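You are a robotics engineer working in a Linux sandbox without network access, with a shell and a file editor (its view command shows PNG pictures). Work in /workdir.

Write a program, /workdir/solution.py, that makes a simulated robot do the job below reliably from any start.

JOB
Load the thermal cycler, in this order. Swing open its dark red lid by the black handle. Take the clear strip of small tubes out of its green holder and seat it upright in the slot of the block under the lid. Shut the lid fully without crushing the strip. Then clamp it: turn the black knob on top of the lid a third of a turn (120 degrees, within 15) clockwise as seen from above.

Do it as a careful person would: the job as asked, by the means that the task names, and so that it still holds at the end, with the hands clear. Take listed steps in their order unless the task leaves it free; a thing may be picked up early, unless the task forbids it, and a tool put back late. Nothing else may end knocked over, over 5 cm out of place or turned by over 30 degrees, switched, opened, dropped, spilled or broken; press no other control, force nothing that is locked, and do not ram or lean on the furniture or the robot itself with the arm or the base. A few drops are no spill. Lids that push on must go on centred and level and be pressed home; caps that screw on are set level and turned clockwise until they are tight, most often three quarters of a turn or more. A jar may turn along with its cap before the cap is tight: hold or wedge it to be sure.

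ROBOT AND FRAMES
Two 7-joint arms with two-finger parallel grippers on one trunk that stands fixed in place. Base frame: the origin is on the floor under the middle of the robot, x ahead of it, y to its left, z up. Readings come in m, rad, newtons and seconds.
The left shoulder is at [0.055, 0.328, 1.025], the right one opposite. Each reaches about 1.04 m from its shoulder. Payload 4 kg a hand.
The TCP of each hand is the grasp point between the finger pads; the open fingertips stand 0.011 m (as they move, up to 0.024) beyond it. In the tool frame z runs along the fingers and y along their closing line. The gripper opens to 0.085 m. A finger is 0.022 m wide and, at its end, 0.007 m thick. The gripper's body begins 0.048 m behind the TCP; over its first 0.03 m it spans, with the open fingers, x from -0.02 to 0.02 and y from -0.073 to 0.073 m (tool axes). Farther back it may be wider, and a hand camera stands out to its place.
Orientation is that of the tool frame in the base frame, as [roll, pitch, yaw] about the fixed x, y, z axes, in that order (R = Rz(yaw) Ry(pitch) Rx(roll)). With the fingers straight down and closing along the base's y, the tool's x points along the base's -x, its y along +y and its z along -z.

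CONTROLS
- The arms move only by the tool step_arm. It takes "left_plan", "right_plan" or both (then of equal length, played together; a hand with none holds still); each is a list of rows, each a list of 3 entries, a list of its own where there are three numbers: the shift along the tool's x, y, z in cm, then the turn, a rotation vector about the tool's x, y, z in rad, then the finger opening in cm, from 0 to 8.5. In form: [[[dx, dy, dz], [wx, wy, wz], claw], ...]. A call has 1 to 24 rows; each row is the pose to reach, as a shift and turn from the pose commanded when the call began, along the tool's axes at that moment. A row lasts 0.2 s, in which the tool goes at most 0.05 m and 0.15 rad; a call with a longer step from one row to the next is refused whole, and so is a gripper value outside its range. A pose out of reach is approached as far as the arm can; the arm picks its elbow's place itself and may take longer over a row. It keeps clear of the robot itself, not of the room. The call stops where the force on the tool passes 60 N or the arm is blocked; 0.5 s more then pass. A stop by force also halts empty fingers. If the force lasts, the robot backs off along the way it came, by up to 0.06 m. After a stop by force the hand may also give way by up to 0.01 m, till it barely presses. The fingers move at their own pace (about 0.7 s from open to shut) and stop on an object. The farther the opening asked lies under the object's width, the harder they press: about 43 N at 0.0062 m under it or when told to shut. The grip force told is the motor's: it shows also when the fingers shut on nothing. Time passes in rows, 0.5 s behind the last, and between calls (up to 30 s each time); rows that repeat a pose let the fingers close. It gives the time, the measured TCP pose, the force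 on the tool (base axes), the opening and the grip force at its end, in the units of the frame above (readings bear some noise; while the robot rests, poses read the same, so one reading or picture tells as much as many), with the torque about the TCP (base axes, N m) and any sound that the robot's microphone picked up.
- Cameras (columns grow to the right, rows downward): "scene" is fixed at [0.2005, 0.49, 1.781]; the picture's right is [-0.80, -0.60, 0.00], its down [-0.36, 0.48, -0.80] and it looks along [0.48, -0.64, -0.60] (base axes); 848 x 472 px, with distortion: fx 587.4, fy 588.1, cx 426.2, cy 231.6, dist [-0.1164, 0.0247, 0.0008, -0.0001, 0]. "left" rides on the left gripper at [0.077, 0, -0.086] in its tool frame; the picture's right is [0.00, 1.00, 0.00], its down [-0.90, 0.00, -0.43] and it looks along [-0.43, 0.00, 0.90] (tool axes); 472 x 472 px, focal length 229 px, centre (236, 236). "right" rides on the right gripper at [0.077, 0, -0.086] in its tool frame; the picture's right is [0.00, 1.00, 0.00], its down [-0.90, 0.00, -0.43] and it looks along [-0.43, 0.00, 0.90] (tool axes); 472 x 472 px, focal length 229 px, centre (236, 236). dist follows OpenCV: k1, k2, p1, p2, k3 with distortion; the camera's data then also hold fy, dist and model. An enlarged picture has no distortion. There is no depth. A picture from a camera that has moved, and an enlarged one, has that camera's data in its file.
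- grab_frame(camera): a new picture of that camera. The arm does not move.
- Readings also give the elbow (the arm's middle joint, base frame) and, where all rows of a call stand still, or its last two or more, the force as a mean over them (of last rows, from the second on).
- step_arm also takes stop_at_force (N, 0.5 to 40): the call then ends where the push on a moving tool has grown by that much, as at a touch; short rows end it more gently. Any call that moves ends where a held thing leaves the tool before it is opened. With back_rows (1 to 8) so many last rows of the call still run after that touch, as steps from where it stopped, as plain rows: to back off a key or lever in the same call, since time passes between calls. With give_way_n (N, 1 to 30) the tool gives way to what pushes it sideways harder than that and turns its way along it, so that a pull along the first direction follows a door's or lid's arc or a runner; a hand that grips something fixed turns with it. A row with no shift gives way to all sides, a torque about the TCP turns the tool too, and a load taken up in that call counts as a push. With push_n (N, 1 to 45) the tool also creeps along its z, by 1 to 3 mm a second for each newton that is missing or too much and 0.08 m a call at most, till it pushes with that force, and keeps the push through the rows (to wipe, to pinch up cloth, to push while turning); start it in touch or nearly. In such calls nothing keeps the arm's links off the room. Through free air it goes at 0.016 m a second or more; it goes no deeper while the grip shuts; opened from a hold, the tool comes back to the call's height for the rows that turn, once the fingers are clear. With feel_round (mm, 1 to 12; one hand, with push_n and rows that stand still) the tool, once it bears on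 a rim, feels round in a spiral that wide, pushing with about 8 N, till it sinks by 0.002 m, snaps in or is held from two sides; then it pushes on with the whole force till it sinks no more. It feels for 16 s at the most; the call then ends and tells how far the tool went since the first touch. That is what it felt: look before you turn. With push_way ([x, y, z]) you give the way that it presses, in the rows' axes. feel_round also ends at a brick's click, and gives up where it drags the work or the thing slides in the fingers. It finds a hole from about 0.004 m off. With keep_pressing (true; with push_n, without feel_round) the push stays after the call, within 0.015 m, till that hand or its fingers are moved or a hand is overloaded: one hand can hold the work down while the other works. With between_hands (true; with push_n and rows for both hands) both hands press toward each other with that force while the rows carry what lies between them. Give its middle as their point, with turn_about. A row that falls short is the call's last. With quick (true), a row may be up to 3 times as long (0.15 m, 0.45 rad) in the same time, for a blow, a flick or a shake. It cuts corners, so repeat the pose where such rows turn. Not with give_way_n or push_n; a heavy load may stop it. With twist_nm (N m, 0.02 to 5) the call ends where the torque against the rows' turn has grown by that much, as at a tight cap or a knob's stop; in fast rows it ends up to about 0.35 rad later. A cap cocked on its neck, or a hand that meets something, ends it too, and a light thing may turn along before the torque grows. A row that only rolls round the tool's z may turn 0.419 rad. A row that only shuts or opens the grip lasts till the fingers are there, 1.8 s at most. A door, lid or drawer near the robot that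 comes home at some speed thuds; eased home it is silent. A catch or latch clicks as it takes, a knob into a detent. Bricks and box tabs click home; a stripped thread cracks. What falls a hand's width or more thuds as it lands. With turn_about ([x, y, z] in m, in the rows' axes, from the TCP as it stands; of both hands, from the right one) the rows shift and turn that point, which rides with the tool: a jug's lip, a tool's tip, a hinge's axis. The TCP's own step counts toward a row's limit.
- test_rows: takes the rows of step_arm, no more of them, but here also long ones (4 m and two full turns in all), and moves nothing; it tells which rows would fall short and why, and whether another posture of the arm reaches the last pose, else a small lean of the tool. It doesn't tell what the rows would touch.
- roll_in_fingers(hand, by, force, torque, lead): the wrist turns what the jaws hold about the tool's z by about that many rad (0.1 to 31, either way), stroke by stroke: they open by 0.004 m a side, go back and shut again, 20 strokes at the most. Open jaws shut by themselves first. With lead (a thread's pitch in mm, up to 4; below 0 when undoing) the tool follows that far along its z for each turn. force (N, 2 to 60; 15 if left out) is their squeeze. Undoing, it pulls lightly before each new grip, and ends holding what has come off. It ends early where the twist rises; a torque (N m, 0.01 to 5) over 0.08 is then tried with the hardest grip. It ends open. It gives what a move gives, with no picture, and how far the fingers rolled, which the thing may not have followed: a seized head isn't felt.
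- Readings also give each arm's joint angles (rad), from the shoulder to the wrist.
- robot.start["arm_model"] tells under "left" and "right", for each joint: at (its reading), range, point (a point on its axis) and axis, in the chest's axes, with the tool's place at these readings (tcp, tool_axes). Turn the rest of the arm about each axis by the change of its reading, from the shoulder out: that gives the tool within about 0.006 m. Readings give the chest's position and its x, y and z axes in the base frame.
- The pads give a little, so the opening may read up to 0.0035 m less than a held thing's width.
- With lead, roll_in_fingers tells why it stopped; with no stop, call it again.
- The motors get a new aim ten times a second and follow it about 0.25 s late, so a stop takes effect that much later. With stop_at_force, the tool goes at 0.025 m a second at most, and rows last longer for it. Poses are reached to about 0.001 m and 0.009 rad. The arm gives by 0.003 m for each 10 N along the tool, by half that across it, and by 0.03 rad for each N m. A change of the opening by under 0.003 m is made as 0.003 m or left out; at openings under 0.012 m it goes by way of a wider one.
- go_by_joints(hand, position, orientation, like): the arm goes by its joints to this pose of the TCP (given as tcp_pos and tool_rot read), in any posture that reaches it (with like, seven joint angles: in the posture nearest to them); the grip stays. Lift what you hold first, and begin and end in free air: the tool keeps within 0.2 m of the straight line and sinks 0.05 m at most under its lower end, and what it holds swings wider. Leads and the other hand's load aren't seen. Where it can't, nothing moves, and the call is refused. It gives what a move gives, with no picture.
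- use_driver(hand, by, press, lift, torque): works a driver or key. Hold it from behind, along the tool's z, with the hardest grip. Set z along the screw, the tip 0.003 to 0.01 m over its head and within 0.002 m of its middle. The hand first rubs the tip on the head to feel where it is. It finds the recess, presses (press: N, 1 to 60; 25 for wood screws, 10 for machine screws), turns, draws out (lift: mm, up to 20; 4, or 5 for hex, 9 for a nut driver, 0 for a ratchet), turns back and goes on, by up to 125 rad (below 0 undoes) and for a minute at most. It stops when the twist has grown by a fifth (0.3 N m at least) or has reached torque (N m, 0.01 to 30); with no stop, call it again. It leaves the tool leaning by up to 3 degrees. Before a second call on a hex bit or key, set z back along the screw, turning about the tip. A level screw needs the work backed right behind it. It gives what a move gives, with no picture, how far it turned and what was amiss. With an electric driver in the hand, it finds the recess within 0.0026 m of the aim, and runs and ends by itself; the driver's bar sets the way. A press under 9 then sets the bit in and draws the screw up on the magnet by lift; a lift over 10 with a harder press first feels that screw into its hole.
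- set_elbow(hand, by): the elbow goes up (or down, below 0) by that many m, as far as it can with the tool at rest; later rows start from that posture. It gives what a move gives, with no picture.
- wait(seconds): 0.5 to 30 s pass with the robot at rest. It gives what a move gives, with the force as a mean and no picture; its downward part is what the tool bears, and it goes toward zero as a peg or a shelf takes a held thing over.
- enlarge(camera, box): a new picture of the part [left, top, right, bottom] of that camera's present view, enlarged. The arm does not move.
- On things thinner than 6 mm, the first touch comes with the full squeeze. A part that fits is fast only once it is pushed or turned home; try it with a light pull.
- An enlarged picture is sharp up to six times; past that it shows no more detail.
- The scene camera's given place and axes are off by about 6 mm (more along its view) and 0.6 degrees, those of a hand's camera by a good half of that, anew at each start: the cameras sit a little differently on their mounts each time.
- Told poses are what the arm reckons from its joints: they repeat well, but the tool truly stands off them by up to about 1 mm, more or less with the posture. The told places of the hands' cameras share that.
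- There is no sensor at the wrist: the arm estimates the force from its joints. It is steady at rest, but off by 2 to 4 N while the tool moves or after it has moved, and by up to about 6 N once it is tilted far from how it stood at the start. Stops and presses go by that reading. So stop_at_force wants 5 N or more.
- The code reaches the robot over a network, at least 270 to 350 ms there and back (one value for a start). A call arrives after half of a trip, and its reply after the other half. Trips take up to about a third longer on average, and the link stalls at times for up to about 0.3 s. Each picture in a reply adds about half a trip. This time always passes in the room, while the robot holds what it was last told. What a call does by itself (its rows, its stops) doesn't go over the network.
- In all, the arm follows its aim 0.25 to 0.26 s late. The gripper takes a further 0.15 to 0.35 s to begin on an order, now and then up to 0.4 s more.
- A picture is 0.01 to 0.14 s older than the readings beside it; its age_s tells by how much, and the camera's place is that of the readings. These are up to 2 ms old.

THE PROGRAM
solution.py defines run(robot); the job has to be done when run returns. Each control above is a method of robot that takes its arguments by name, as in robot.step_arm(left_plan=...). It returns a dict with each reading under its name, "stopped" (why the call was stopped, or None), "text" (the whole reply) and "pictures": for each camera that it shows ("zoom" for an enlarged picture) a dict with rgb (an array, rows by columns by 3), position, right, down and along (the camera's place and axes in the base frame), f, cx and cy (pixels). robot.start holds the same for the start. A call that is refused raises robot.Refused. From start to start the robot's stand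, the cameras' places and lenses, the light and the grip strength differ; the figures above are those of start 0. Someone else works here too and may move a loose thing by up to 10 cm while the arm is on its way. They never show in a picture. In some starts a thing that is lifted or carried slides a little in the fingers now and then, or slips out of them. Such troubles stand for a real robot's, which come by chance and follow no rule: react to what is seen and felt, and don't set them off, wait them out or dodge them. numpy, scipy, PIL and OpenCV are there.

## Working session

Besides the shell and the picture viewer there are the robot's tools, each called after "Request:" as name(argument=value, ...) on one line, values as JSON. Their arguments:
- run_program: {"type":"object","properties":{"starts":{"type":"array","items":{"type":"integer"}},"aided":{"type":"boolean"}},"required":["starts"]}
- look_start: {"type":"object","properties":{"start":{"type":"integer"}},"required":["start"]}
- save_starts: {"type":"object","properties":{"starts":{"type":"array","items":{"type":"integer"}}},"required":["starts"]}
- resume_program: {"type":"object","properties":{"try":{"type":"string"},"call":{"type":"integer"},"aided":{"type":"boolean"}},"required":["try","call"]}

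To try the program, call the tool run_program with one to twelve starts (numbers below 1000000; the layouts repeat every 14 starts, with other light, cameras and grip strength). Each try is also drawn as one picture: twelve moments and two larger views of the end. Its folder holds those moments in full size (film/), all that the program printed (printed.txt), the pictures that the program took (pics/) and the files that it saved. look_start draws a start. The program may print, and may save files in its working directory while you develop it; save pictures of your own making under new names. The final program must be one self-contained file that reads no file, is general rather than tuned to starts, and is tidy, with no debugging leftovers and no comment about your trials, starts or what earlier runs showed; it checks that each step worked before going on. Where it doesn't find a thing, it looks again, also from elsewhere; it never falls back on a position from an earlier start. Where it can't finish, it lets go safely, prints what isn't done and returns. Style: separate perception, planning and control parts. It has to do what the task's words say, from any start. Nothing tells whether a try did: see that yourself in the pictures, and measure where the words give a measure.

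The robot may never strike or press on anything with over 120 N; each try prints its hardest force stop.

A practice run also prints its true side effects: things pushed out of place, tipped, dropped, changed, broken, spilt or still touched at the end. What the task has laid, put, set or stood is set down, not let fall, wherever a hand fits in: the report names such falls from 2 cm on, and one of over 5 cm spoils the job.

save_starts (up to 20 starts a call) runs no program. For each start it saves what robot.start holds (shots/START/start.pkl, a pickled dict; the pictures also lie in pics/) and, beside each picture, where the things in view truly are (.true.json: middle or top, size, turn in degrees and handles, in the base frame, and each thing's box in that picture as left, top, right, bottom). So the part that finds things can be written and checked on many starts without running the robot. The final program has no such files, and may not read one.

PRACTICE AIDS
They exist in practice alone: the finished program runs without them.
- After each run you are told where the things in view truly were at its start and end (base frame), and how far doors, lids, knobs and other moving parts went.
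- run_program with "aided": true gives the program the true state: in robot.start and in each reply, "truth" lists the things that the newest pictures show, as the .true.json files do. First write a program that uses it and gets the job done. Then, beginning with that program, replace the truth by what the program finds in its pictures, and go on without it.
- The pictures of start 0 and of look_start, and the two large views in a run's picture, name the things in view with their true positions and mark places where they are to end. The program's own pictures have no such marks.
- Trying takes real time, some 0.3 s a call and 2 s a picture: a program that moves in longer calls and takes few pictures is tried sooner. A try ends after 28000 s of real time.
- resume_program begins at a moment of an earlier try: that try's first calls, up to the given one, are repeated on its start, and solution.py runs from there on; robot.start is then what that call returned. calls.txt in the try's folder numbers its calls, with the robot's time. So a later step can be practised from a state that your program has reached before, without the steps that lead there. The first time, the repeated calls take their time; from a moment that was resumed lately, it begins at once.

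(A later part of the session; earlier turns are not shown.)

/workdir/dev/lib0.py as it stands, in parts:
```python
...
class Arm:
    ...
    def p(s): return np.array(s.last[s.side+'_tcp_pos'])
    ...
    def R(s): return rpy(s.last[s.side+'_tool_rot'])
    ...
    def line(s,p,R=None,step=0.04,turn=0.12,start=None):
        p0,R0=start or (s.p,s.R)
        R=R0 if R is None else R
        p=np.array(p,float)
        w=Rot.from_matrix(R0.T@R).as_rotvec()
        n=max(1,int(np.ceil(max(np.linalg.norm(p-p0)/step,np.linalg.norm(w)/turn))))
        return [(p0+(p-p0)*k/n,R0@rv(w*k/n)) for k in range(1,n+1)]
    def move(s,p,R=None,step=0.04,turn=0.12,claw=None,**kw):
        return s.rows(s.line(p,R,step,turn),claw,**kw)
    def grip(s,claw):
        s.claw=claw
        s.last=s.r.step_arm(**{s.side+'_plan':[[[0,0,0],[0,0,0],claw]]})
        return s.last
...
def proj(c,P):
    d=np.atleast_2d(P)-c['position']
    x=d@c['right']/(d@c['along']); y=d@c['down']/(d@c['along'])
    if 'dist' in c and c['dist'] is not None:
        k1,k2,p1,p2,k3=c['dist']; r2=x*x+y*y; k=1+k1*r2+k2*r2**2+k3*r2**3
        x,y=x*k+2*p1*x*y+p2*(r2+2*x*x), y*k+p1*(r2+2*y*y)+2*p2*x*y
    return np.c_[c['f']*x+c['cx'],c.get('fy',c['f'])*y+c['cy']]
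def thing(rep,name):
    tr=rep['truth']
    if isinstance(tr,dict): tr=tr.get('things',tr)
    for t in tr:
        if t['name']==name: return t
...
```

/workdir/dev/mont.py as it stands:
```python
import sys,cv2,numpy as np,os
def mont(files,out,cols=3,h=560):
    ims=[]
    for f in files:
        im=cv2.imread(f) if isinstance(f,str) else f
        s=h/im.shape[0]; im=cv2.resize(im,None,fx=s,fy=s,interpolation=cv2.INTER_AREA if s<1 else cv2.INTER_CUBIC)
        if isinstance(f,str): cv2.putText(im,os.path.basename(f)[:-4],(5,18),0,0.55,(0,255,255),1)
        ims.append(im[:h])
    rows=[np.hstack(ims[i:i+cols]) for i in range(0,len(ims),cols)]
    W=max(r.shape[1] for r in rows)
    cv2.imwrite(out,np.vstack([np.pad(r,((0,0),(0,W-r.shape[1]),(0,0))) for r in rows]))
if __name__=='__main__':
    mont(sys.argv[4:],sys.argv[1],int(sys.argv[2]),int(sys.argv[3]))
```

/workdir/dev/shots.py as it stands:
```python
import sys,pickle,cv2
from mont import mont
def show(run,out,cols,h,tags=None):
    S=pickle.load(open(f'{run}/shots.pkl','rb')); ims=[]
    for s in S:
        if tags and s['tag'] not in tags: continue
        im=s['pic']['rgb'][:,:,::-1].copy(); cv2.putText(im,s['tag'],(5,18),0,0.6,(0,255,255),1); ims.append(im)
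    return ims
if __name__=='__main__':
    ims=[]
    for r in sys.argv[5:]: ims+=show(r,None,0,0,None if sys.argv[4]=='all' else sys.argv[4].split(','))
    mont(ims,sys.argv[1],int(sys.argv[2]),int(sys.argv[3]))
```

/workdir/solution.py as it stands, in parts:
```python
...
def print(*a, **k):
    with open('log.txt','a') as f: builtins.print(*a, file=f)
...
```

View /workdir/runs/005_start11/film.png

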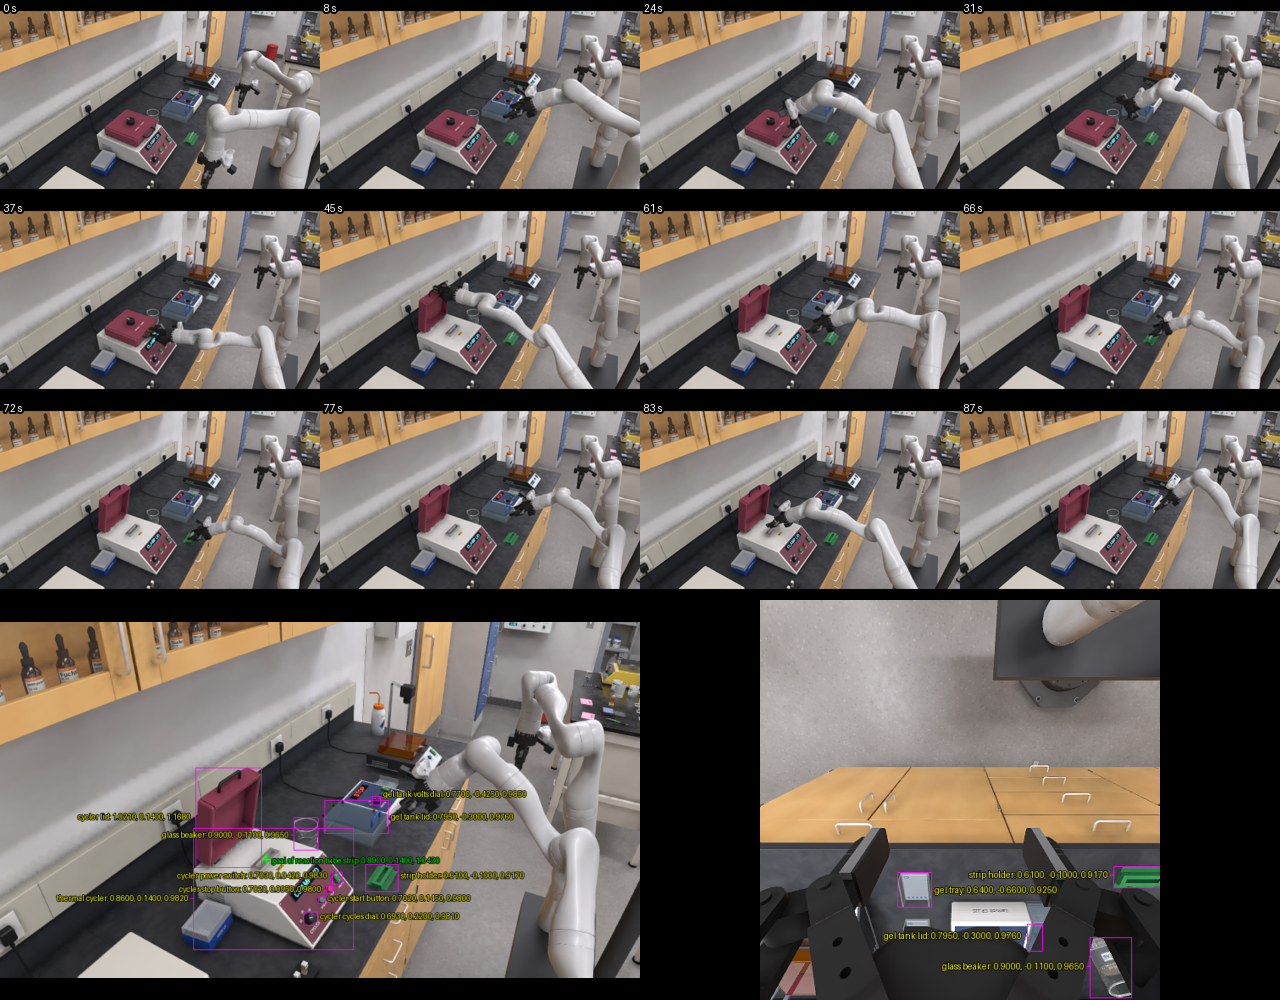

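```bash
cd /workdir/runs; awk '$2>62 && $2<78' 005_start11/calls.txt; cd ../dev; cat > e4.py <<'EOF'
def run(robot):
    A=Arm(robot,'left')
    def sp(tag):
        r=robot.enlarge(camera='left',box=[126,190,346,410]); t=thing(r,'reaction tube strip')
        print(tag,A.last['time_s'],A.p,A.last['left_gripper_width'],A.last['left_gripper_force'],A.last['stopped'],t and (t['centre'],t['yaw'],t['tilt'],(np.array(t['centre'])-A.p).round(4)))
    A.move(A.p+[0.003,0,-0.001],step=0.01)
    A.grip(6.8); sp('grip')
    A.move(A.p+[0,0,0.04],step=0.01); sp('lift')
    A.move([A.p[0],A.p[1],1.13],step=0.03); sp('up')
    A.move([0.71,0.14,1.13],step=0.03); sp('front')
    A.move([0.888,0.14,1.11],step=0.03); sp('above')
EOF
cat lib0.py e4.py > ../solution.py
```

```text
30 63.0 s step_arm
31 63.4 s grab_frame
32 64.0 s enlarge
33 65.8 s step_arm
34 66.1 s grab_frame
35 66.7 s enlarge
36 69.3 s step_arm
37 69.7 s enlarge
38 71.5 s step_arm
39 71.9 s enlarge
40 74.1 s step_arm
41 74.5 s enlarge
42 76.6 s step_arm
43 77.0 s enlarge
```

Request:
resume_program(try="005_start11", call=37, aided=true)

```text
start 11: the program ran to its end; ended at 86 s after 11 calls; force stops 0; side effects: strip on the floor; picture: runs/006_start11/film.png
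truly, at the start (base frame, m): cycler lid middle [0.899, 0.14, 1.078], turned to -0.0 degrees (shut 0.0, open 95.0); reaction tube strip middle [0.61, -0.1, 0.929], turned -90.0 degrees; cycler clamp knob middle [0.9, 0.14, 1.108], turned to 0.0 degrees (shut 0.0, open 120.0); cuvette middle [0.64, 0.346, 0.939], turned -90.0 degrees; cuvette middle [0.64, 0.382, 0.939], turned -90.0 degrees; cuvette middle [0.64, 0.418, 0.939], turned -90.0 degrees; cuvette rack middle [0.64, 0.4, 0.921], turned -90.0 degrees; cuvette middle [0.64, 0.454, 0.939], turned -90.0 degrees; cycler cycles dial middle [0.693, 0.22, 0.981], turned to 0.0 degrees (shut 0.0, open 120.0); strip holder middle [0.61, -0.1, 0.917], turned -90.0 degrees; cycler start button middle [0.702, 0.145, 0.98], slid to -0.0 (shut 0.0, open 0.004); gel tank volts dial middle [0.77, -0.425, 0.985], turned to 0.0 degrees (shut 0.0, open 120.0); cycler stop button middle [0.702, 0.095, 0.98], slid to -0.0 (shut 0.0, open 0.004); gel tank lid middle [0.795, -0.3, 0.976], turned to -0.0 degrees (shut 0.0, open 105.0)
truly, at the end (base frame, m): cycler lid middle [1.021, 0.14, 1.168], turned to 77.2 degrees (shut 0.0, open 95.0); reaction tube strip middle [0.344, -0.13, 0.003], turned -121.0 degrees; cycler block top [0.89, 0.14, 1.043], turned -90.0 degrees; thermal cycler middle [0.86, 0.14, 0.982], turned -90.0 degrees; cycler start button middle [0.702, 0.145, 0.98], slid to -0.0 (shut 0.0, open 0.004); cycler stop button middle [0.702, 0.095, 0.98], slid to -0.0 (shut 0.0, open 0.004); cycler power switch middle [0.703, 0.042, 0.983], turned to 7.0 degrees (shut -7.0, open 7.0); cycler cycles dial middle [0.693, 0.22, 0.981], turned to 0.0 degrees (shut 0.0, open 120.0); tip box lid middle [0.95, 0.35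, 0.962], turned -82.0 degrees; pipette tip box middle [0.95, 0.35, 0.936], turned -82.0 degrees; glass beaker middle [0.9, -0.11, 0.965], turned -90.0 degrees; thermal cycler cord middle [1.18, 0.143, 0.95]; thermal cycler plug middle [1.248, 0.14, 1.087], turned -90.0 degrees; cuvette middle [0.64, 0.346, 0.939], turned -90.0 degrees; cuvette middle [0.64, 0.382, 0.939], turned -90.0 degrees; cuvette rack middle [0.64, 0.4, 0.921], turned -90.0 degrees
truly, parts that move: cycler lid turns from 0 (shut) to 95 (open) degrees: -0 at the start, -0 to 77.2 on the way, 77.2 at the end; cycler clamp knob turns from 0 (shut) to 120 (open) degrees: 0 at the start, 0 to 0 on the way, 0 at the end; cycler cycles dial turns from 0 (shut) to 120 (open) degrees: 0 at the start, 0 to 0 on the way, 0 at the end; cycler start button slides from 0 (shut) to 4 (open) mm: -0 at the start, -0 to -0 on the way, -0 at the end; gel tank volts dial turns from 0 (shut) to 120 (open) degrees: 0 at the start, 0 to 0 on the way, 0 at the end; cycler stop button slides from 0 (shut) to 4 (open) mm: -0 at the start, -0 to -0 on the way, -0 at the end; gel tank lid turns from 0 (shut) to 105 (open) degrees: -0 at the start, -0 to -0 on the way, -0 at the end; cycler power switch turns from -7 (shut) to 7 (open) degrees: 7 at the start, 7 to 7 on the way, 7 at the end
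grip 73.1 [ 0.611  -0.1005  0.945 ] 0.076 50.3 None ([0.61, -0.102, 0.929], -91.0, 0, array([-0.001 , -0.0015, -0.016 ]))
lift 76.3 [ 0.61   -0.1013  0.9844] 0.076 50.4 None ([0.61, -0.102, 0.968], -91.0, 0, array([ 0.    , -0.0007, -0.0164]))
up 78.8 [ 0.6112 -0.1001  1.1303] 0.0655 0.0 stopped in row 5 (left hand): the held thing left the tool; the commanded pose is now the measured one ([0.329, -0.112, 0.012], -123.0, 97, array([-0.2822, -0.0119, -1.1183]))
front 82.2 [0.71   0.1401 1.1301] 0.0688 0.0 None ([0.344, -0.13, 0.003], -121.0, 90, array([-0.366 , -0.2701, -1.1271]))
above 85.5 [0.8883 0.1395 1.1113] 0.0688 0.1 None ([0.344, -0.13, 0.003], -121.0, 90, array([-0.5443, -0.2695, -1.1083]))
```

```bash
cd /workdir/runs; python3 ../dev/shots.py /workdir/my/a.png 6 330 view3z,block0z,block1z,holder1z,above,seated2 005_start{0,3,6,7,9,10}; python3 -c "
import pickle
for i in range(14):
    s=pickle.load(open(f'../shots/{i}/start.pkl','rb')); p=s['pictures']['left']; print(i,p['rgb'].shape,p['f'],p['cx'],p.get('dist'), s['pictures']['scene']['rgb'].shape, s['pictures']['scene'].get('model'))
"
```

```text
0 (472, 472, 3) 229.1 236.0 None (472, 848, 3) radial
1 (472, 472, 3) 229.1 236.0 None (472, 848, 3) radial
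2 (472, 472, 3) 229.1 236.0 None (472, 848, 3) radial
3 (472, 472, 3) 229.1 236.0 None (472, 848, 3) radial
4 (472, 472, 3) 229.1 236.0 None (472, 848, 3) radial
5 (472, 472, 3) 229.1 236.0 None (472, 848, 3) radial
6 (472, 472, 3) 229.1 236.0 None (472, 848, 3) radial
7 (472, 472, 3) 229.1 236.0 None (472, 848, 3) radial
8 (472, 472, 3) 229.1 236.0 None (472, 848, 3) radial
9 (472, 472, 3) 229.1 236.0 None (472, 848, 3) radial
10 (472, 472, 3) 229.1 236.0 None (472, 848, 3) radial
11 (472, 472, 3) 229.1 236.0 None (472, 848, 3) radial
12 (472, 472, 3) 229.1 236.0 None (472, 848, 3) radial
13 (472, 472, 3) 229.1 236.0 None (472, 848, 3) radial
```

View /workdir/my/a.png

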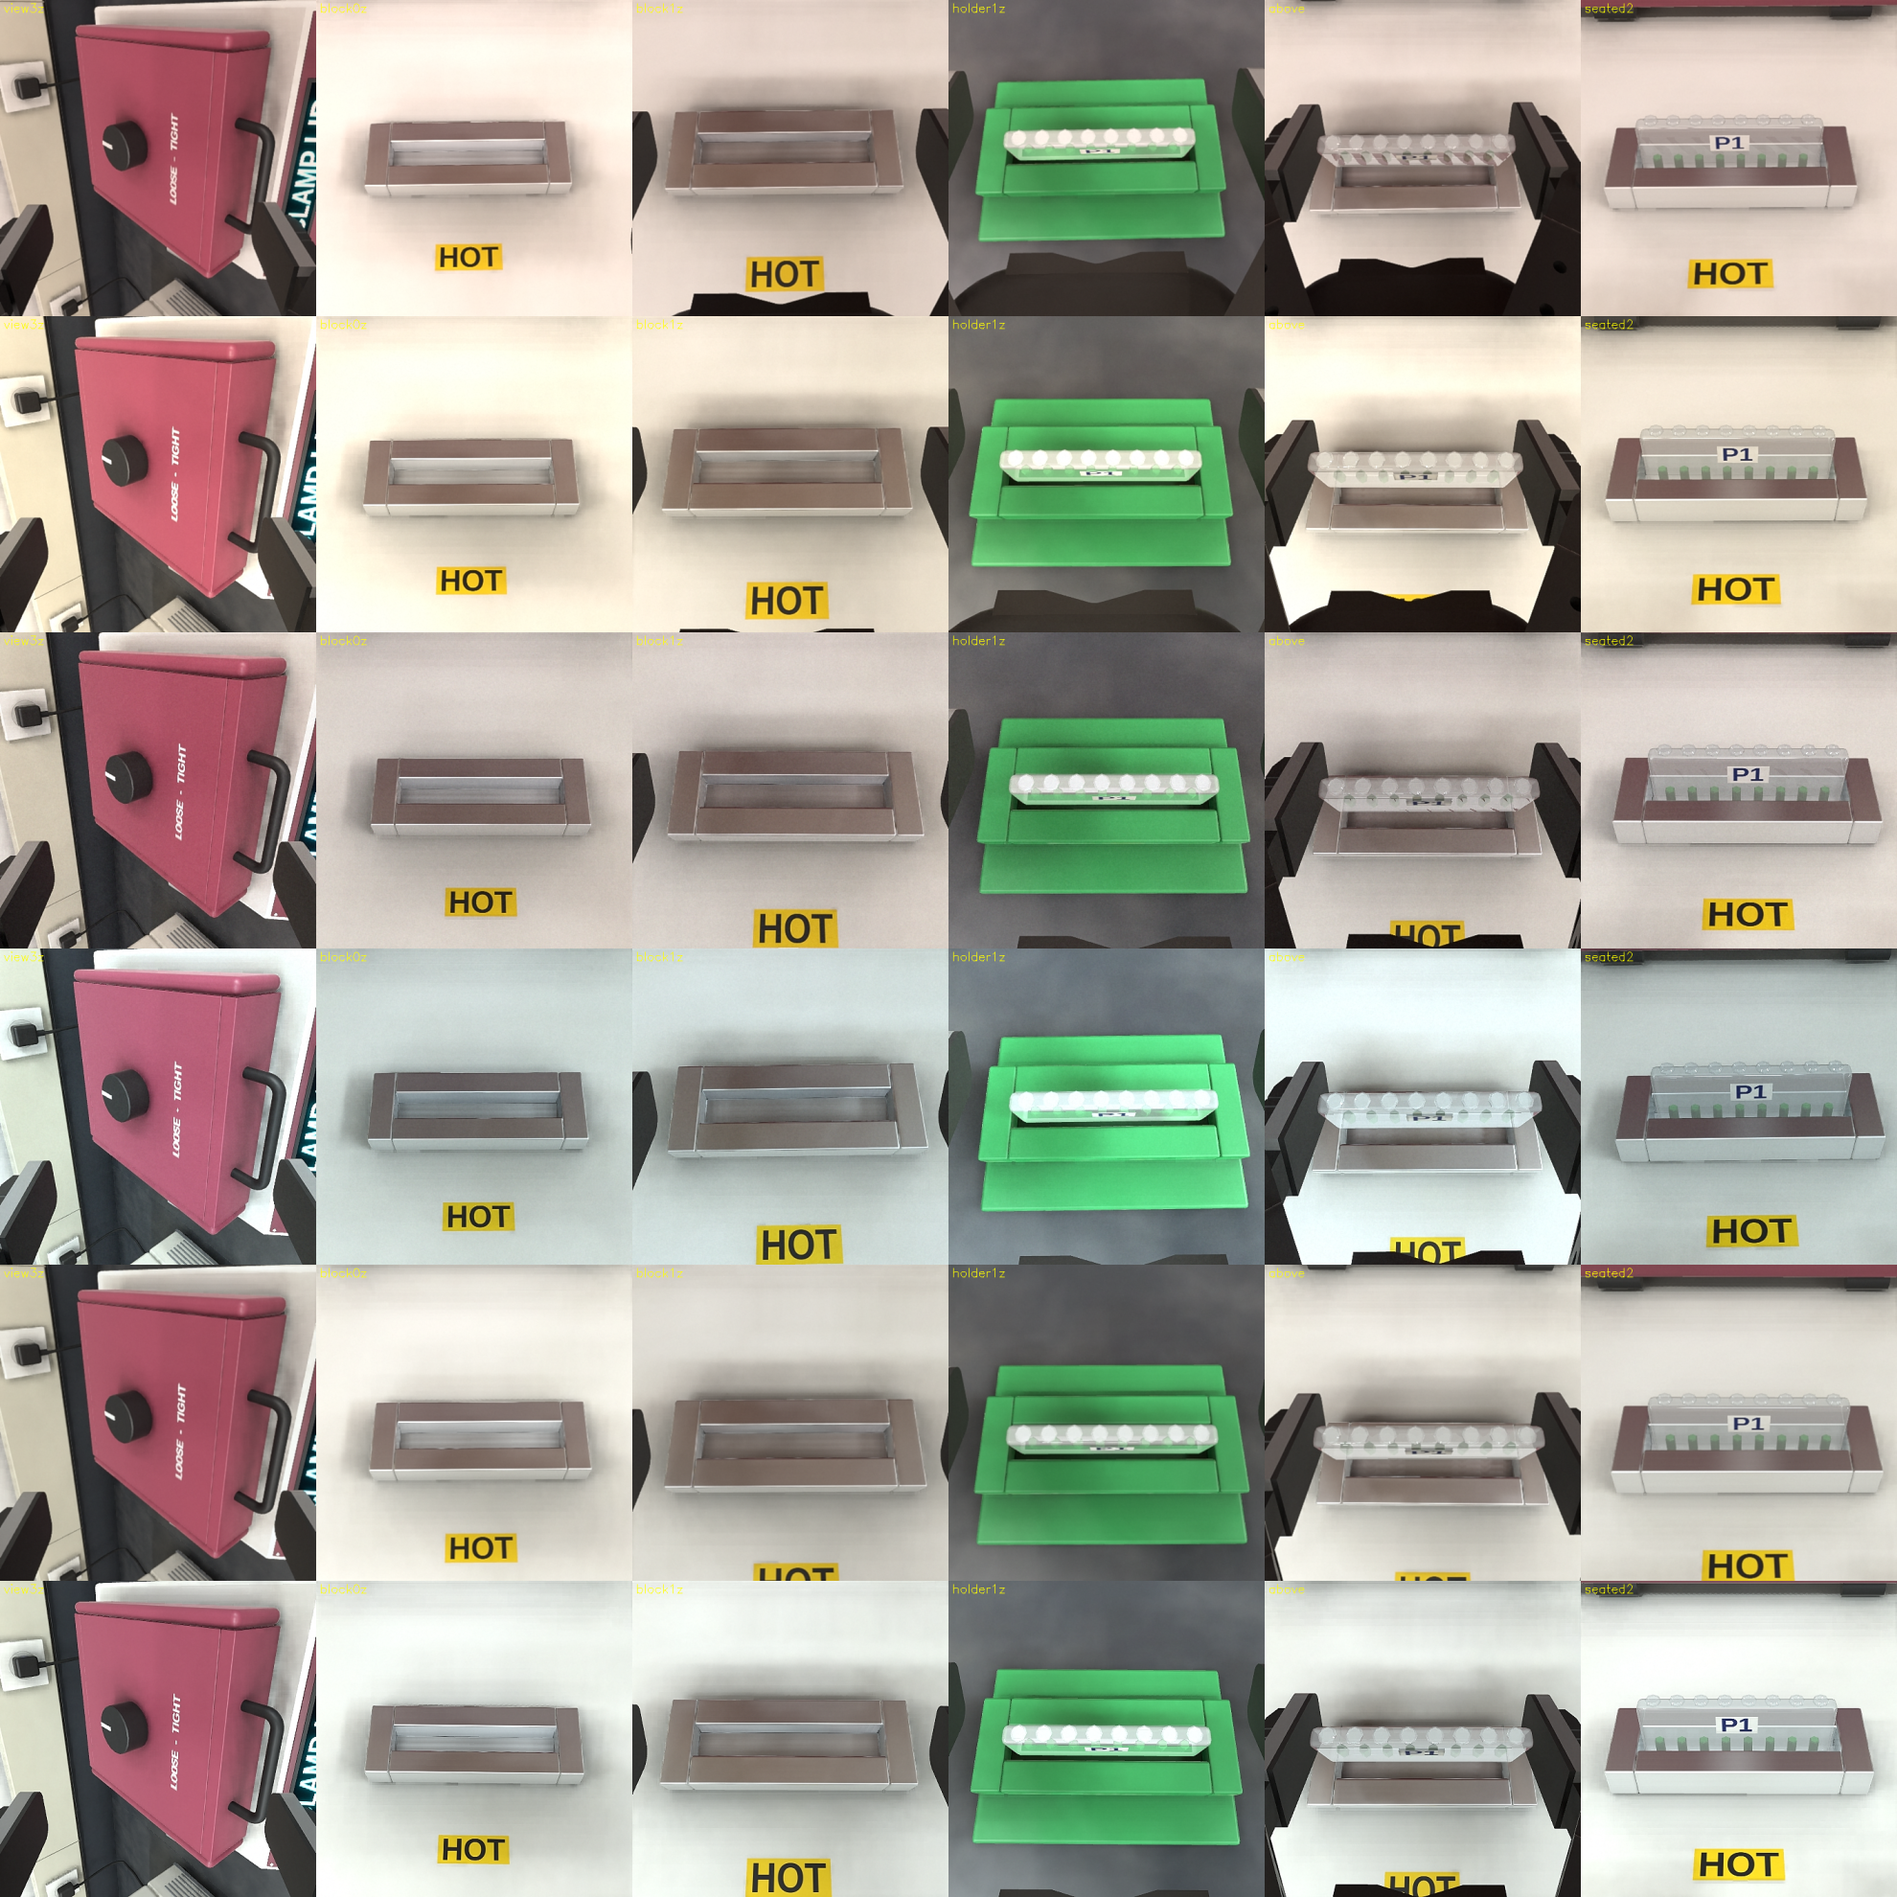

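```bash
cd /workdir/dev && cat > t_dims.py <<'EOF'
import pickle,glob,numpy as np,cv2
from lib0 import *
# rectified looks at known planes to read off sizes
def rect(pic,origin,ex,ey,hx,hy,res=0.0002):
    a=np.arange(-hx,hx,res); b=np.arange(-hy,hy,res)
    P=origin+a[None,:,None]*np.array(ex)+b[:,None,None]*np.array(ey)
    uv=proj(pic,P.reshape(-1,3)).reshape(len(b),len(a),2).astype(np.float32)-0.5
    im=cv2.remap(pic['rgb'],uv[...,0],uv[...,1],cv2.INTER_CUBIC)[:,:,::-1].copy()
    for k in range(-30,31):
        x=int((k*0.005+hx)/res); y=int((k*0.005+hy)/res); L=14 if k%2==0 else 6
        cv2.line(im,(x,0),(x,L*(2 if k==0 else 1)),(0,255,255),1); cv2.line(im,(0,y),(L*(2 if k==0 else 1),y),(0,255,255),1)
    return im
S={s['tag']:s for s in pickle.load(open('../runs/004_start1/shots.pkl','rb'))}
from mont import mont
ims=[rect(S['block1z']['pic'],np.array([0.89,0.09,1.054]),[0,-1,0],[-1,0,0],0.06,0.06),
rect(S['holder1z']['pic'],np.array([0.61,-0.15,0.925]),[0,-1,0],[-1,0,0],0.06,0.06),
rect(S['holder1z']['pic'],np.array([0.61,-0.15,0.943]),[0,-1,0],[-1,0,0],0.06,0.06),
rect(S['seated2']['pic'],np.array([0.89,0.09,1.058]),[0,-1,0],[0,0,-1],0.06,0.06),
rect(S['view0z']['pic'],np.array([0.9,0.09,1.10]),[0,-1,0],[-1,0,0],0.15,0.15,0.0005),
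rect(S['view0z']['pic'],np.array([0.762,0.09,1.075]),[0,-1,0],[-1,0,0],0.06,0.06)]
mont(ims,'../my/a.png',3,600)
EOF
python3 t_dims.py
```

```text
(no output)
```

View /workdir/my/a.png

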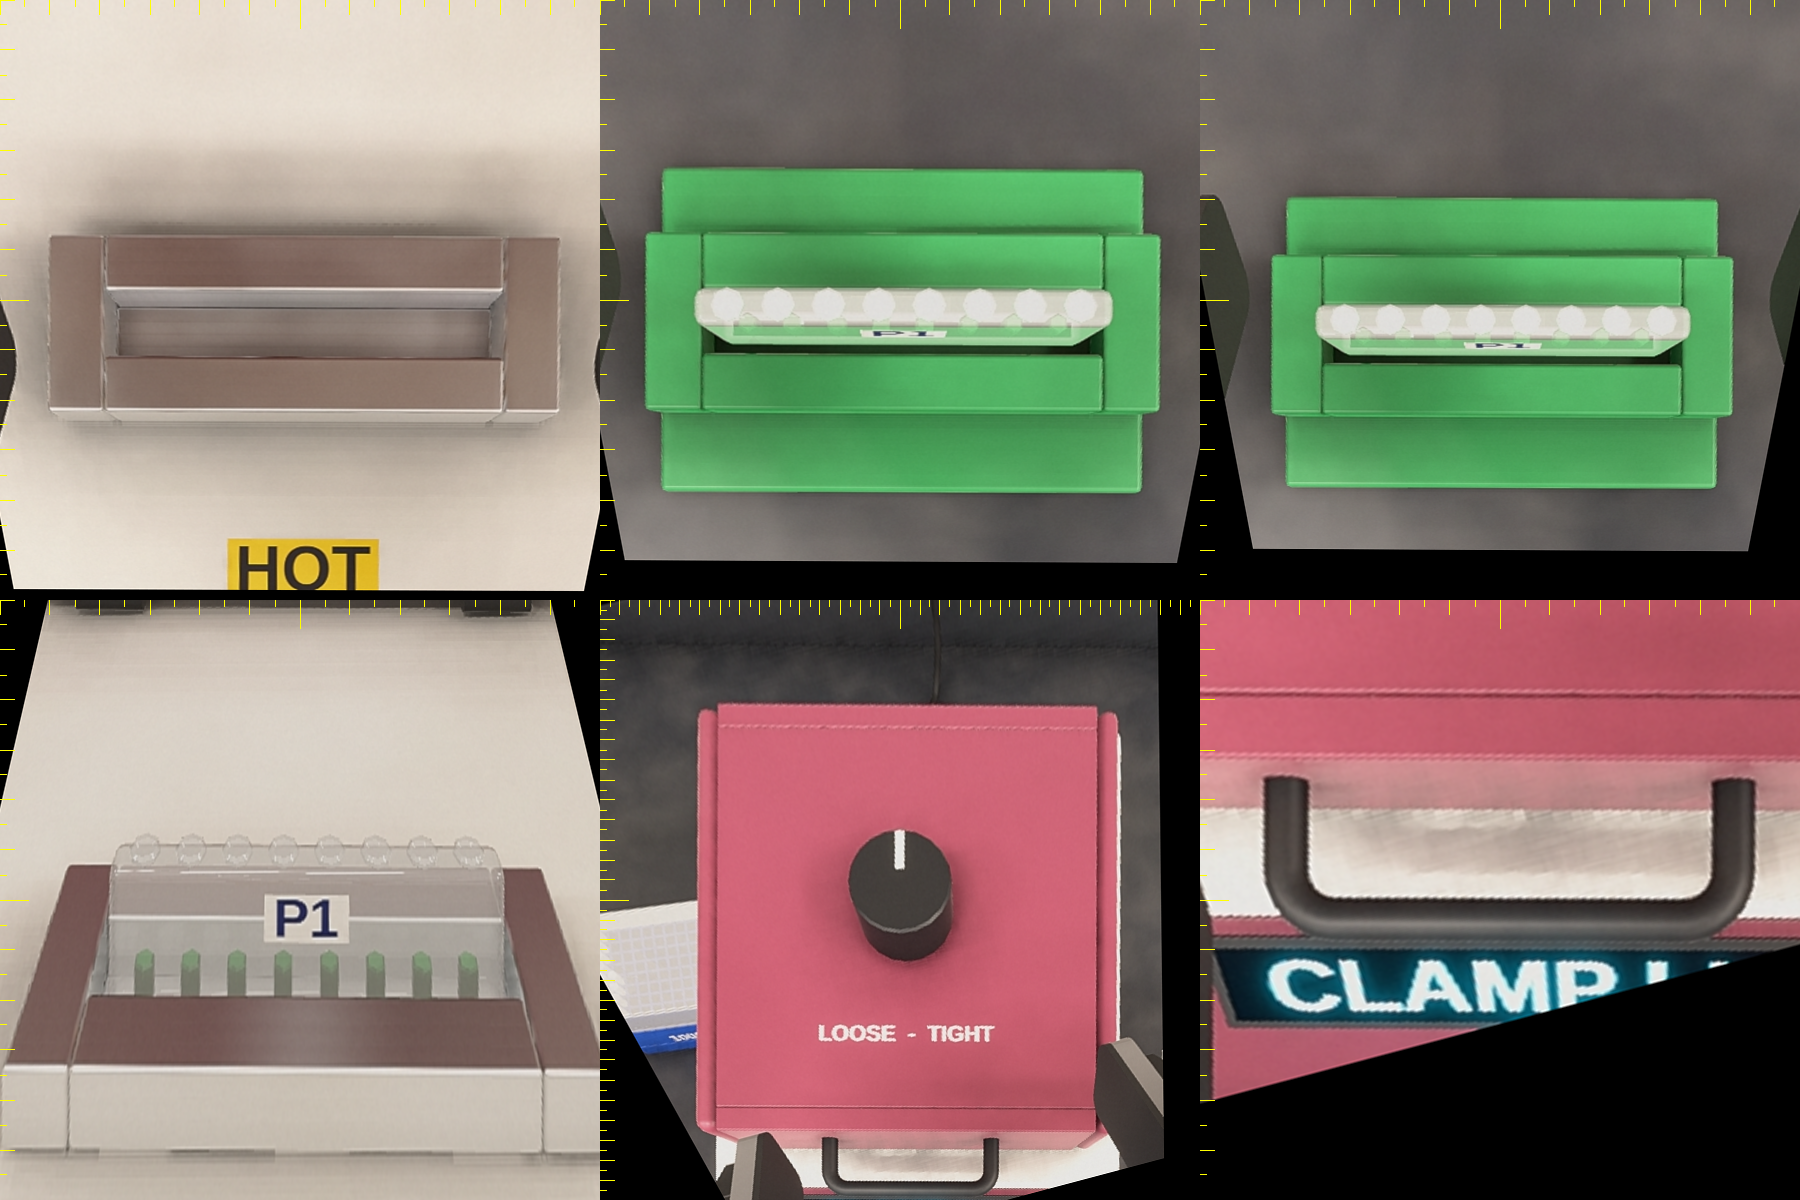

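```bash
mkdir -p /workdir/dev/src && cd /workdir/dev/src && cat > p0_head.py <<'EOF'
"""Load a thermal cycler: open its lid, seat the tube strip, shut the lid, turn the clamp knob.

The left hand does the work. Lengths are in m, angles in rad and forces in N. Each thing has
a frame of its own, with x away from its front, y to its left and z up.
"""
import cv2
import numpy as np
from scipy import ndimage
from scipy.optimize import least_squares, minimize
from scipy.spatial.transform import Rotation

X, Y, Z = np.eye(3)
DEG = np.pi / 180

# The cycler, from the foot of the knob on its shut lid.
KNOB_RADIUS, KNOB_HEIGHT = 0.0232, 0.020
HANDLE = np.array([-0.138, 0.0, -0.025])
HANDLE_RADIUS, HANDLE_HALF_WIDTH = 0.0045, 0.045
HINGE = np.array([0.116, 0.0, -0.054])
BLOCK_TOP = np.array([-0.010, 0.0, -0.046])
DECK_LEVEL, BENCH_LEVEL = -0.060, -0.190

# The block and the holder have the same rim round their slots; each is placed by the rim's top.
RIM_HALF = np.array([0.0175, 0.051])
SLOT_DEPTH = 0.011
PLATE_HALF, PLATE_LEVEL = np.array([0.035, 0.052]), -0.011
HOLDER_HEIGHT = 0.015

# The strip, from its middle.
STRIP_HALF = np.array([0.0035, 0.038, 0.015])
TUBE_PITCH, CAP_RADIUS = 0.009, 0.003
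TUBES = TUBE_PITCH * (np.arange(8) - 3.5)


class Unfinished(Exception):
    """The job cannot go on."""


# ------------------------------------------------------------------------------ geometry

def turn(vector):
    return Rotation.from_rotvec(np.asarray(vector, float)).as_matrix()


def unit(vectors):
    return vectors / np.maximum(np.linalg.norm(vectors, axis=-1, keepdims=True), 1e-12)


def wrap(angle, period=2 * np.pi):
    return (angle + period / 2) % period - period / 2


class Pose:
    """A place p and axes R (as columns). pose(points) maps points out of its frame."""

    def __init__(self, p=(0, 0, 0), R=np.eye(3)):
        self.p, self.R = np.array(p, float), np.array(R, float)

    @staticmethod
    def level(p, yaw):
        return Pose(p, turn(yaw * Z))

    def __call__(self, points):
        return np.asarray(points, float) @ self.R.T + self.p

    def __matmul__(self, other):
        return Pose(self(other.p), self.R @ other.R)

    def inverse(self):
        return Pose(-self.R.T @ self.p, self.R.T)

    def shifted(self, by):
        return Pose(self.p + by, self.R)

    def nudged(self, by):
        """Moved by six numbers in its own axes: a shift and a rotation vector."""
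        return self @ Pose(by[:3], turn(by[3:]))

    def way_to(self, other):
        """The six numbers that nudge this pose onto the other."""
        step = self.inverse() @ other
        return np.r_[step.p, Rotation.from_matrix(step.R).as_rotvec()]

    @property
    def yaw(self):
        return np.arctan2(-self.R[0, 1], self.R[1, 1])


def lid_pose(cycler, angle):
    return cycler @ Pose(HINGE, turn(angle * Y)) @ Pose(-HINGE)


EOF
cat > p1_perception.py <<'EOF'
# ---------------------------------------------------------------------------- perception

class View:
    """A picture with its camera, whose x is the picture's right and z its line of sight."""

    def __init__(self, picture, mount_error=np.zeros(6)):
        axes = np.c_[picture["right"], picture["down"], picture["along"]]
        self.told = Pose(picture["position"], Rotation.from_matrix(axes).as_matrix())
        self.camera = self.told.nudged(mount_error)
        self.focal = np.array([picture["f"], picture.get("fy") or picture["f"]], float)
        self.centre = np.array([picture["cx"], picture["cy"]], float) - 0.5
        rgb = np.ascontiguousarray(picture["rgb"])
        if picture.get("dist") is not None:
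            matrix = np.r_[np.c_[np.diag(self.focal), self.centre], [Z]]
            rgb = cv2.undistort(rgb, matrix, np.array(picture["dist"], float))
        self.rgb = cv2.GaussianBlur(rgb.astype(np.float32), (0, 0), 0.7)
        self.red, self.green, self.blue = (self.rgb[..., k].copy() for k in range(3))
        self.grey = self.rgb.mean(axis=2)

    def project(self, points, camera=None):
        local = (camera or self.camera).inverse()(points)
        return local[..., :2] / np.maximum(local[..., 2:], 1e-6) * self.focal + self.centre

    def rays(self, pixels):
        flat = (np.asarray(pixels, float) - self.centre) / self.focal
        return unit(np.concatenate([flat, np.ones_like(flat[..., :1])], axis=-1) @ self.camera.R.T)

    def on_level(self, pixels, height):
        rays = self.rays(pixels)
        return self.camera.p + rays * (height - self.camera.p[2]) / np.minimum(rays[..., 2:], -1e-3)

    def sample(self, channel, points):
        return sample(channel, self.project(points))

    def pixels_per_metre(self, point):
        return self.focal[0] / max(self.camera.inverse()(point)[2], 1e-3)


def sample(channel, pixels):
    """Values between the pixels; NaN outside the picture."""
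    return ndimage.map_coordinates(channel, [pixels[..., 1], pixels[..., 0]], order=1, cval=np.nan)


def darkness(view):
    return -view.red


def dullness(view):
    return -view.grey


def greenness(view):
    return view.green - (view.red + view.blue) / 2


def blobs(mask, least_area):
    """The outer contours of a mask's parts, the largest first."""
    contours, _ = cv2.findContours(mask.astype(np.uint8), cv2.RETR_EXTERNAL, cv2.CHAIN_APPROX_NONE)
    large = [c[:, 0] for c in contours if cv2.contourArea(c) >= least_area]
    return sorted(large, key=cv2.contourArea, reverse=True)


def filled(contour, shape):
    return cv2.fillPoly(np.zeros(shape, np.uint8), [contour], 1) > 0


def level_box(view, contour, height):
    """A contour laid on a level: its box's pose (y along the long side), width and length."""
    points = view.on_level(contour, height)[:, :2]
    centre, (a, b), angle = cv2.minAreaRect((points * 1000).astype(np.float32))
    yaw = wrap(angle * DEG + (np.pi / 2 if a > b else 0), np.pi)
    return Pose.level([centre[0] / 1000, centre[1] / 1000, height], yaw), min(a, b) / 1000, max(a, b) / 1000


# Outlines: given the eye's place in a thing's frame, rows of (point, tangent, outward way).

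def straight_edge(start, end, outward, count=10):
    start, end = np.array(start, float), np.array(end, float)
    return np.array([[point, unit(end - start), outward] for point in np.linspace(start, end, count)])


def rod_edges(start, end, radius, eye, count):
    start, end = np.array(start, float), np.array(end, float)
    side = unit(np.cross(end - start, eye - start))
    return np.concatenate([straight_edge(start + s * radius * side, end + s * radius * side, s * side, count)
                           for s in (1, -1)])


def knob_outline(eye):
    rows = []
    for angle in np.arange(0, 360, 9) * DEG:
        outward = turn(angle * Z) @ X
        faces_eye = outward @ (eye - KNOB_RADIUS * outward) > 0
        rows.append([KNOB_RADIUS * outward + (0 if faces_eye else KNOB_HEIGHT) * Z, np.cross(Z, outward), outward])
    return np.array(rows)


def handle_outline(eye):
    bar = rod_edges(HANDLE - 0.03 * Y, HANDLE + 0.03 * Y, HANDLE_RADIUS, eye, 12)
    legs = [rod_edges(HANDLE + [0.014, side, 0], HANDLE + [0.026, side, 0], HANDLE_RADIUS, eye, 5)
            for side in (HANDLE_HALF_WIDTH, -HANDLE_HALF_WIDTH)]
    return np.concatenate([bar] + legs)


def lid_outline(eye):
    return np.concatenate([knob_outline(eye), handle_outline(eye)])


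def rectangle_edges(half, level):
    x, y = half
    return [straight_edge([s * x, -0.9 * y, level], [s * x, 0.9 * y, level], s * X, 20) for s in (1, -1)] + \
           [straight_edge([-0.8 * x, s * y, level], [0.8 * x, s * y, level], s * Y, 12) for s in (1, -1)]


def block_outline(eye):
    return np.concatenate(rectangle_edges(RIM_HALF, 0))


def holder_outline(eye):
    x, y = PLATE_HALF
    rows = []
    for s in (1, -1):
        level = -HOLDER_HEIGHT if s * eye[0] > x else PLATE_LEVEL
        rows.append(straight_edge([s * x, -0.9 * y, level], [s * x, 0.9 * y, level], s * X, 20))
        if s * eye[1] < y:
            rows.append(straight_edge([-0.014, s * RIM_HALF[1], 0], [0.014, s * RIM_HALF[1], 0], s * Y))
        level = -HOLDER_HEIGHT if s * eye[1] > y else PLATE_LEVEL
        for end in (1, -1):
            rows.append(straight_edge([end * 0.026, s * y, level], [end * 0.032, s * y, level], s * Y, 4))
    return np.concatenate(rows)


def match_edges(view, channel, outline, pose, reach):
    """For each outline point, the steepest outward fall of the channel within reach of it."""
    points, tangents, outward = outline(pose.inverse()(view.camera.p)).transpose(1, 0, 2)
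    pixels = view.project(pose(points))
    along = unit(view.project(pose(points + 1e-4 * tangents)) - pixels)
    normals = along[:, ::-1] * [1, -1]
    normals *= np.sign(np.sum(normals * (view.project(pose(points + 1e-4 * outward)) - pixels), axis=1))[:, None]
    span = max(3.0, reach * view.pixels_per_metre(pose.p))
    steps = np.arange(-span, span + 0.25, 0.5)
    line = pixels[:, None] + steps[None, :, None] * normals[:, None]
    profile = np.mean([sample(channel, line + k * along[:, None]) for k in (-1.5, 0, 1.5)], axis=0)
    fall = np.nan_to_num(profile[:, :-4] - profile[:, 4:])
    best = np.argmax(fall[:, 1:-1], axis=1) + 1
    before, peak, after = (fall[np.arange(len(best)), best + k] for k in (-1, 0, 1))
    offset = steps[best + 2] + 0.25 * (before - after) / np.minimum(before - 2 * peak + after, -1e-6)
    good = (peak > 8) & (peak >= before) & (peak >= after)
    return points[good], (pixels + offset[:, None] * normals)[good], normals[good], len(points)


def fit_outline(views, channel, outline, place, sizes, reaches, mount_error=None):
    """Find the numbers for which the outline at place(numbers) lies on the edges in the views.

    sizes tells how large each number may well be. Given a mount_error, that is refined too.
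    Returns the numbers, the mount error and the share of the outline that was found.
    """
    count = len(sizes)
    if mount_error is not None:
        sizes = np.r_[sizes, [0.004] * 3 + [0.006] * 3, [0.0003] * 3 * len(views)]
    numbers = np.zeros(len(sizes))
    channels = [channel(view) for view in views]

    def cameras(values):
        if mount_error is None:
            return [view.camera for view in views]
        slack = values[count + 6:].reshape(-1, 3)
        return [view.told.nudged(mount_error + values[count:count + 6]).shifted(s) for view, s in zip(views, slack)]

    def misses(values):
        pose = place(values[:count])
        return np.concatenate([np.sum((view.project(pose(points), camera) - pixels) * normals, axis=1)
                               for view, camera, (points, pixels, normals, _) in zip(views, cameras(values), matches)])

    def residuals(scaled):
        return np.r_[np.sqrt(2 * np.log1p((misses(scaled * sizes) / softness) ** 2)) * np.sign(misses(scaled * sizes)), scaled]

    for reach in reaches:
        matches = [match_edges(view, c, outline, place(numbers[:count]), reach) for view, c in zip(views, channels)]
        softness = max(0.7, 0.3 * reach * views[0].pixels_per_metre(place(numbers[:count]).p))
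        numbers = least_squares(residuals, numbers / sizes, max_nfev=15).x * sizes
        for view, camera in zip(views, cameras(numbers)):
            view.camera = camera
    share = np.sum(np.abs(misses(numbers)) < 1.5) / sum(match[3] for match in matches)
    return numbers[:count], None if mount_error is None else mount_error + numbers[count:count + 6], share


def fit_level_pose(views, channel, outline, guess, reaches, mount_error=None):
    """The pose of a thing that stands level, the mount error and the share of its outline found."""
    def place(numbers):
        return Pose.level(guess.p + numbers[:3], guess.yaw + numbers[3])

    numbers, mount_error, share = fit_outline(views, channel, outline, place, np.array([0.02, 0.02, 0.02, 0.2]),
                                              reaches, mount_error)
    return place(numbers), mount_error, share


def find_knob(view):
    """The rough middle of the knob: a round black spot in a wide dark red face. None if unseen."""
    red = (view.red > 1.35 * view.green) & (view.red > view.green + 20) & (view.blue > 0.85 * view.green)
    best = None
    for face in blobs(ndimage.binary_opening(red), 800):
        inside = filled(face, red.shape)
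        dark = inside & ~red & (view.red < 0.6 * np.median(view.red[inside & red]))
        for spot in blobs(ndimage.binary_closing(dark, iterations=3), 60):
            hull = cv2.convexHull(spot)
            area, (_, radius) = cv2.contourArea(hull), cv2.minEnclosingCircle(hull)
            is_round = area > 0.65 * np.pi * radius ** 2
            if is_round and 8 < inside.sum() / area < 45 and (best is None or area > best[0]):
                best = area, hull[:, 0]
    if best is None:
        return None
    rays = view.rays(best[1])
    middle = unit(view.rays(np.argwhere(filled(best[1], red.shape))[:, ::-1]).mean(axis=0))
    across = rays @ unit(np.cross(middle, Z))
    distance = 2 * KNOB_RADIUS / (np.ptp(across) + 0.7 / view.focal[0])
    return view.camera.p + distance * middle


def crossing(origins, points):
    """The point nearest to all the lines from the origins through the points."""
    across = [np.eye(3) - np.outer(way, way) for way in unit(np.array(points) - origins)]
    return np.linalg.solve(sum(across), sum(a @ origin for a, origin in zip(across, origins)))


def handle_yaw(views, foot):
    """The cycler's yaw at which the handle's outline best encloses something dark."""
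    def contrast(yaw):
        pose, total = Pose.level(foot, yaw), 0
        for view in views:
            points, _, outward = handle_outline(pose.inverse()(view.camera.p)).transpose(1, 0, 2)
            inner, outer = (view.sample(view.red, pose(points + k * HANDLE_RADIUS * outward)) for k in (-1, 1))
            total += np.nansum(np.clip(outer - inner, -60, 60))
        return total

    return max(np.arange(-60, 60.1, 1) * DEG, key=contrast)


def locate_cycler(views):
    """The shut cycler's pose and the hand camera's mount error from several views, or None."""
    seen = [(view, knob) for view in views for knob in [find_knob(view)] if knob is not None]
    if len(seen) < 3:
        return None
    views = [view for view, _ in seen]
    foot = crossing(np.array([view.camera.p for view in views]), [knob for _, knob in seen]) - KNOB_HEIGHT / 2 * Z
    guess = Pose.level(foot, handle_yaw(views, foot))
    pose, mount_error, share = fit_level_pose(views, darkness, lid_outline, guess, (0.008, 0.004, 0.002, 0.001), np.zeros(6))
    return (pose, mount_error, share) if share > 0.55 else None


EOF
cat > ../t_cyc.py <<'EOF'
import pickle,glob,sys,time
exec(open('src/p0_head.py').read()+open('src/p1_perception.py').read())
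np.set_printoptions(precision=2,suppress=True,linewidth=170)
def th(tr,n):
    for t in tr:
        if t['name']==n: return t
M={}
for r in ['../runs/004_start1']+sorted(glob.glob('../runs/005*')):
    S={s['tag']:s for s in pickle.load(open(r+'/shots.pkl','rb'))}
    kn=np.array(th(S['view0']['truth'],'cycler clamp knob')['pivot'])
    k=find_knob(View(S['survey']['pic']))
    t=time.time()
    res=locate_cycler([View(S[f'view{i}z']['pic']) for i in range(4)])
    if res is None: print(r,None); continue
    pose,m,sh=res; M[r]=m
    out=[r[-7:],(k-kn)*1000,(pose.p-kn)*1000,round(pose.yaw/DEG,2),m[:3]*1000,m[3:]/DEG,round(sh,2),round(time.time()-t,1)]
    st=kn+[-0.29,-0.24,-0.175]
    b,_,s1=fit_level_pose([View(S['block1z']['pic'],m)],dullness,block_outline,pose@Pose(BLOCK_TOP),(0.003,0.0015,0.0008))
    h,_,s2=fit_level_pose([View(S['holder1z']['pic'],m)],greenness,holder_outline,Pose(st),(0.005,0.002,0.0008))
    print(*out,'| B',(b.p-kn-BLOCK_TOP)*1000,round(b.yaw/DEG,2),round(s1,2),'H',(h.p-st)*1000,round(h.yaw/DEG,2),round(s2,2))
pickle.dump(M,open('mounts.pkl','wb'))
EOF
cd ..; python3 t_cyc.py
```

```text
_start1 [12.15 -5.34 -6.97] [-1.03 -0.18  0.09] -0.01 [-0.45 -4.43 -0.26] [-0.12 -0.1  -0.2 ] 0.74 0.6 | B [-0.58 -0.08  1.26] -0.01 0.7 H [-0.76  0.09 -1.21] 0.03 0.74
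_start0 [ 30.03   1.37 -14.46] [0.71 1.09 0.08] 0.23 [ 3.36 -0.   -8.69] [-0.6  -0.08  0.37] 0.75 0.6 | B [1.29 0.7  1.16] 0.19 0.78 H [ 1.25  0.71 -1.27] 0.24 0.74
start10 [ 6.5  -1.04  6.31] [0.28 0.52 2.05] -0.02 [ 0.63 -0.46  3.28] [-0.04  0.01 -0.23] 0.76 0.6 | B [0.27 0.43 3.09] 0.03 0.84 H [ 0.2   0.07 -0.54] -0.06 0.74
../runs/005_start11 None
start12 [29.78 -5.3  -8.85] [ 0.02 -0.16  1.33] -0.02 [-0.78  4.44  0.67] [-0.1  -0.38 -0.16] 0.75 0.6 | B [ 0.75 -0.11  2.6 ] -0.06 0.81 H [ 0.12 -0.44 -0.73] -0.02 0.74
_start2 [ 27.65  -2.32 -19.53] [-0.02 -1.08  1.16] -0.5 [-5.32 -5.18 -7.38] [-0.61  0.87  0.21] 0.72 0.7 | B [2.04 1.06 2.3 ] -0.65 0.69 H [ 1.32  0.8  -1.09] -0.66 0.74
_start3 [19.76  0.39 -6.  ] [-0.17  0.61  1.23] 0.1 [ 2.28  2.24 -1.68] [-0.06  0.12 -0.03] 0.75 0.6 | B [0.13 0.26 2.17] 0.09 0.98 H [-0.37  0.44 -1.14] 0.03 0.74
_start4 [ 26.59  -0.66 -11.72] [-1.2   1.57  0.52] 0.28 [ 4.37 -2.36 -6.16] [-0.74 -0.43 -0.1 ] 0.72 0.6 | B [-0.83  1.04  2.1 ] 0.3 0.73 H [-0.85  0.61 -0.55] 0.22 0.74
_start5 [17.67 -6.1  -1.4 ] [-0.71 -1.69  0.27] -0.12 [1.16 1.45 0.  ] [-0.07 -0.63 -0.17] 0.75 0.6 | B [ 0.02 -1.66  0.79] -0.2 0.84 H [-0.6  -0.91 -2.87] -0.04 0.74
_start6 [ 4.3  -4.61  8.29] [ 0.1  -0.5   0.51] 0.13 [-1.88 -0.03  3.89] [-0.24 -0.14 -0.18] 0.74 0.6 | B [ 0.45 -0.92  1.52] 0.1 0.78 H [ 0.19 -0.7  -1.45] 0.08 0.74
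_start7 [ 7.21 -3.17  7.13] [0.74 0.06 3.81] -0.1 [-2.7  -0.56  2.85] [-0.16  0.23  0.45] 0.76 0.6 | B [1.03 0.57 4.26] -0.06 0.91 H [ 0.37 -0.11 -0.73] -0.1 0.74
_start8 [ 47.53  -1.28 -30.58] [-0.06 -0.04  1.01] 0.11 [ 2.14 -0.73  2.58] [ 0.11 -0.2  -0.29] 0.73 0.6 | B [ 0.6  -0.51  2.58] 0.04 0.8 H [ 0.19 -0.69 -0.38] 0.08 0.74
_start9 [-0.23 -2.27  7.11] [ 0.19 -0.27  0.78] 0.25 [-2.05 -5.17  5.27] [-0.01  0.14  0.03] 0.75 0.6 | B [ 0.76 -0.89  1.72] 0.17 0.73 H [ 0.19 -0.76 -1.02] 0.12 0.74
```

```bash
cd /workdir/runs; python3 ../dev/shots.py /workdir/my/a.png 5 330 survey,view0z,view1z,view2z,view3z 005_start{11,8}
```

```text
(no output)
```

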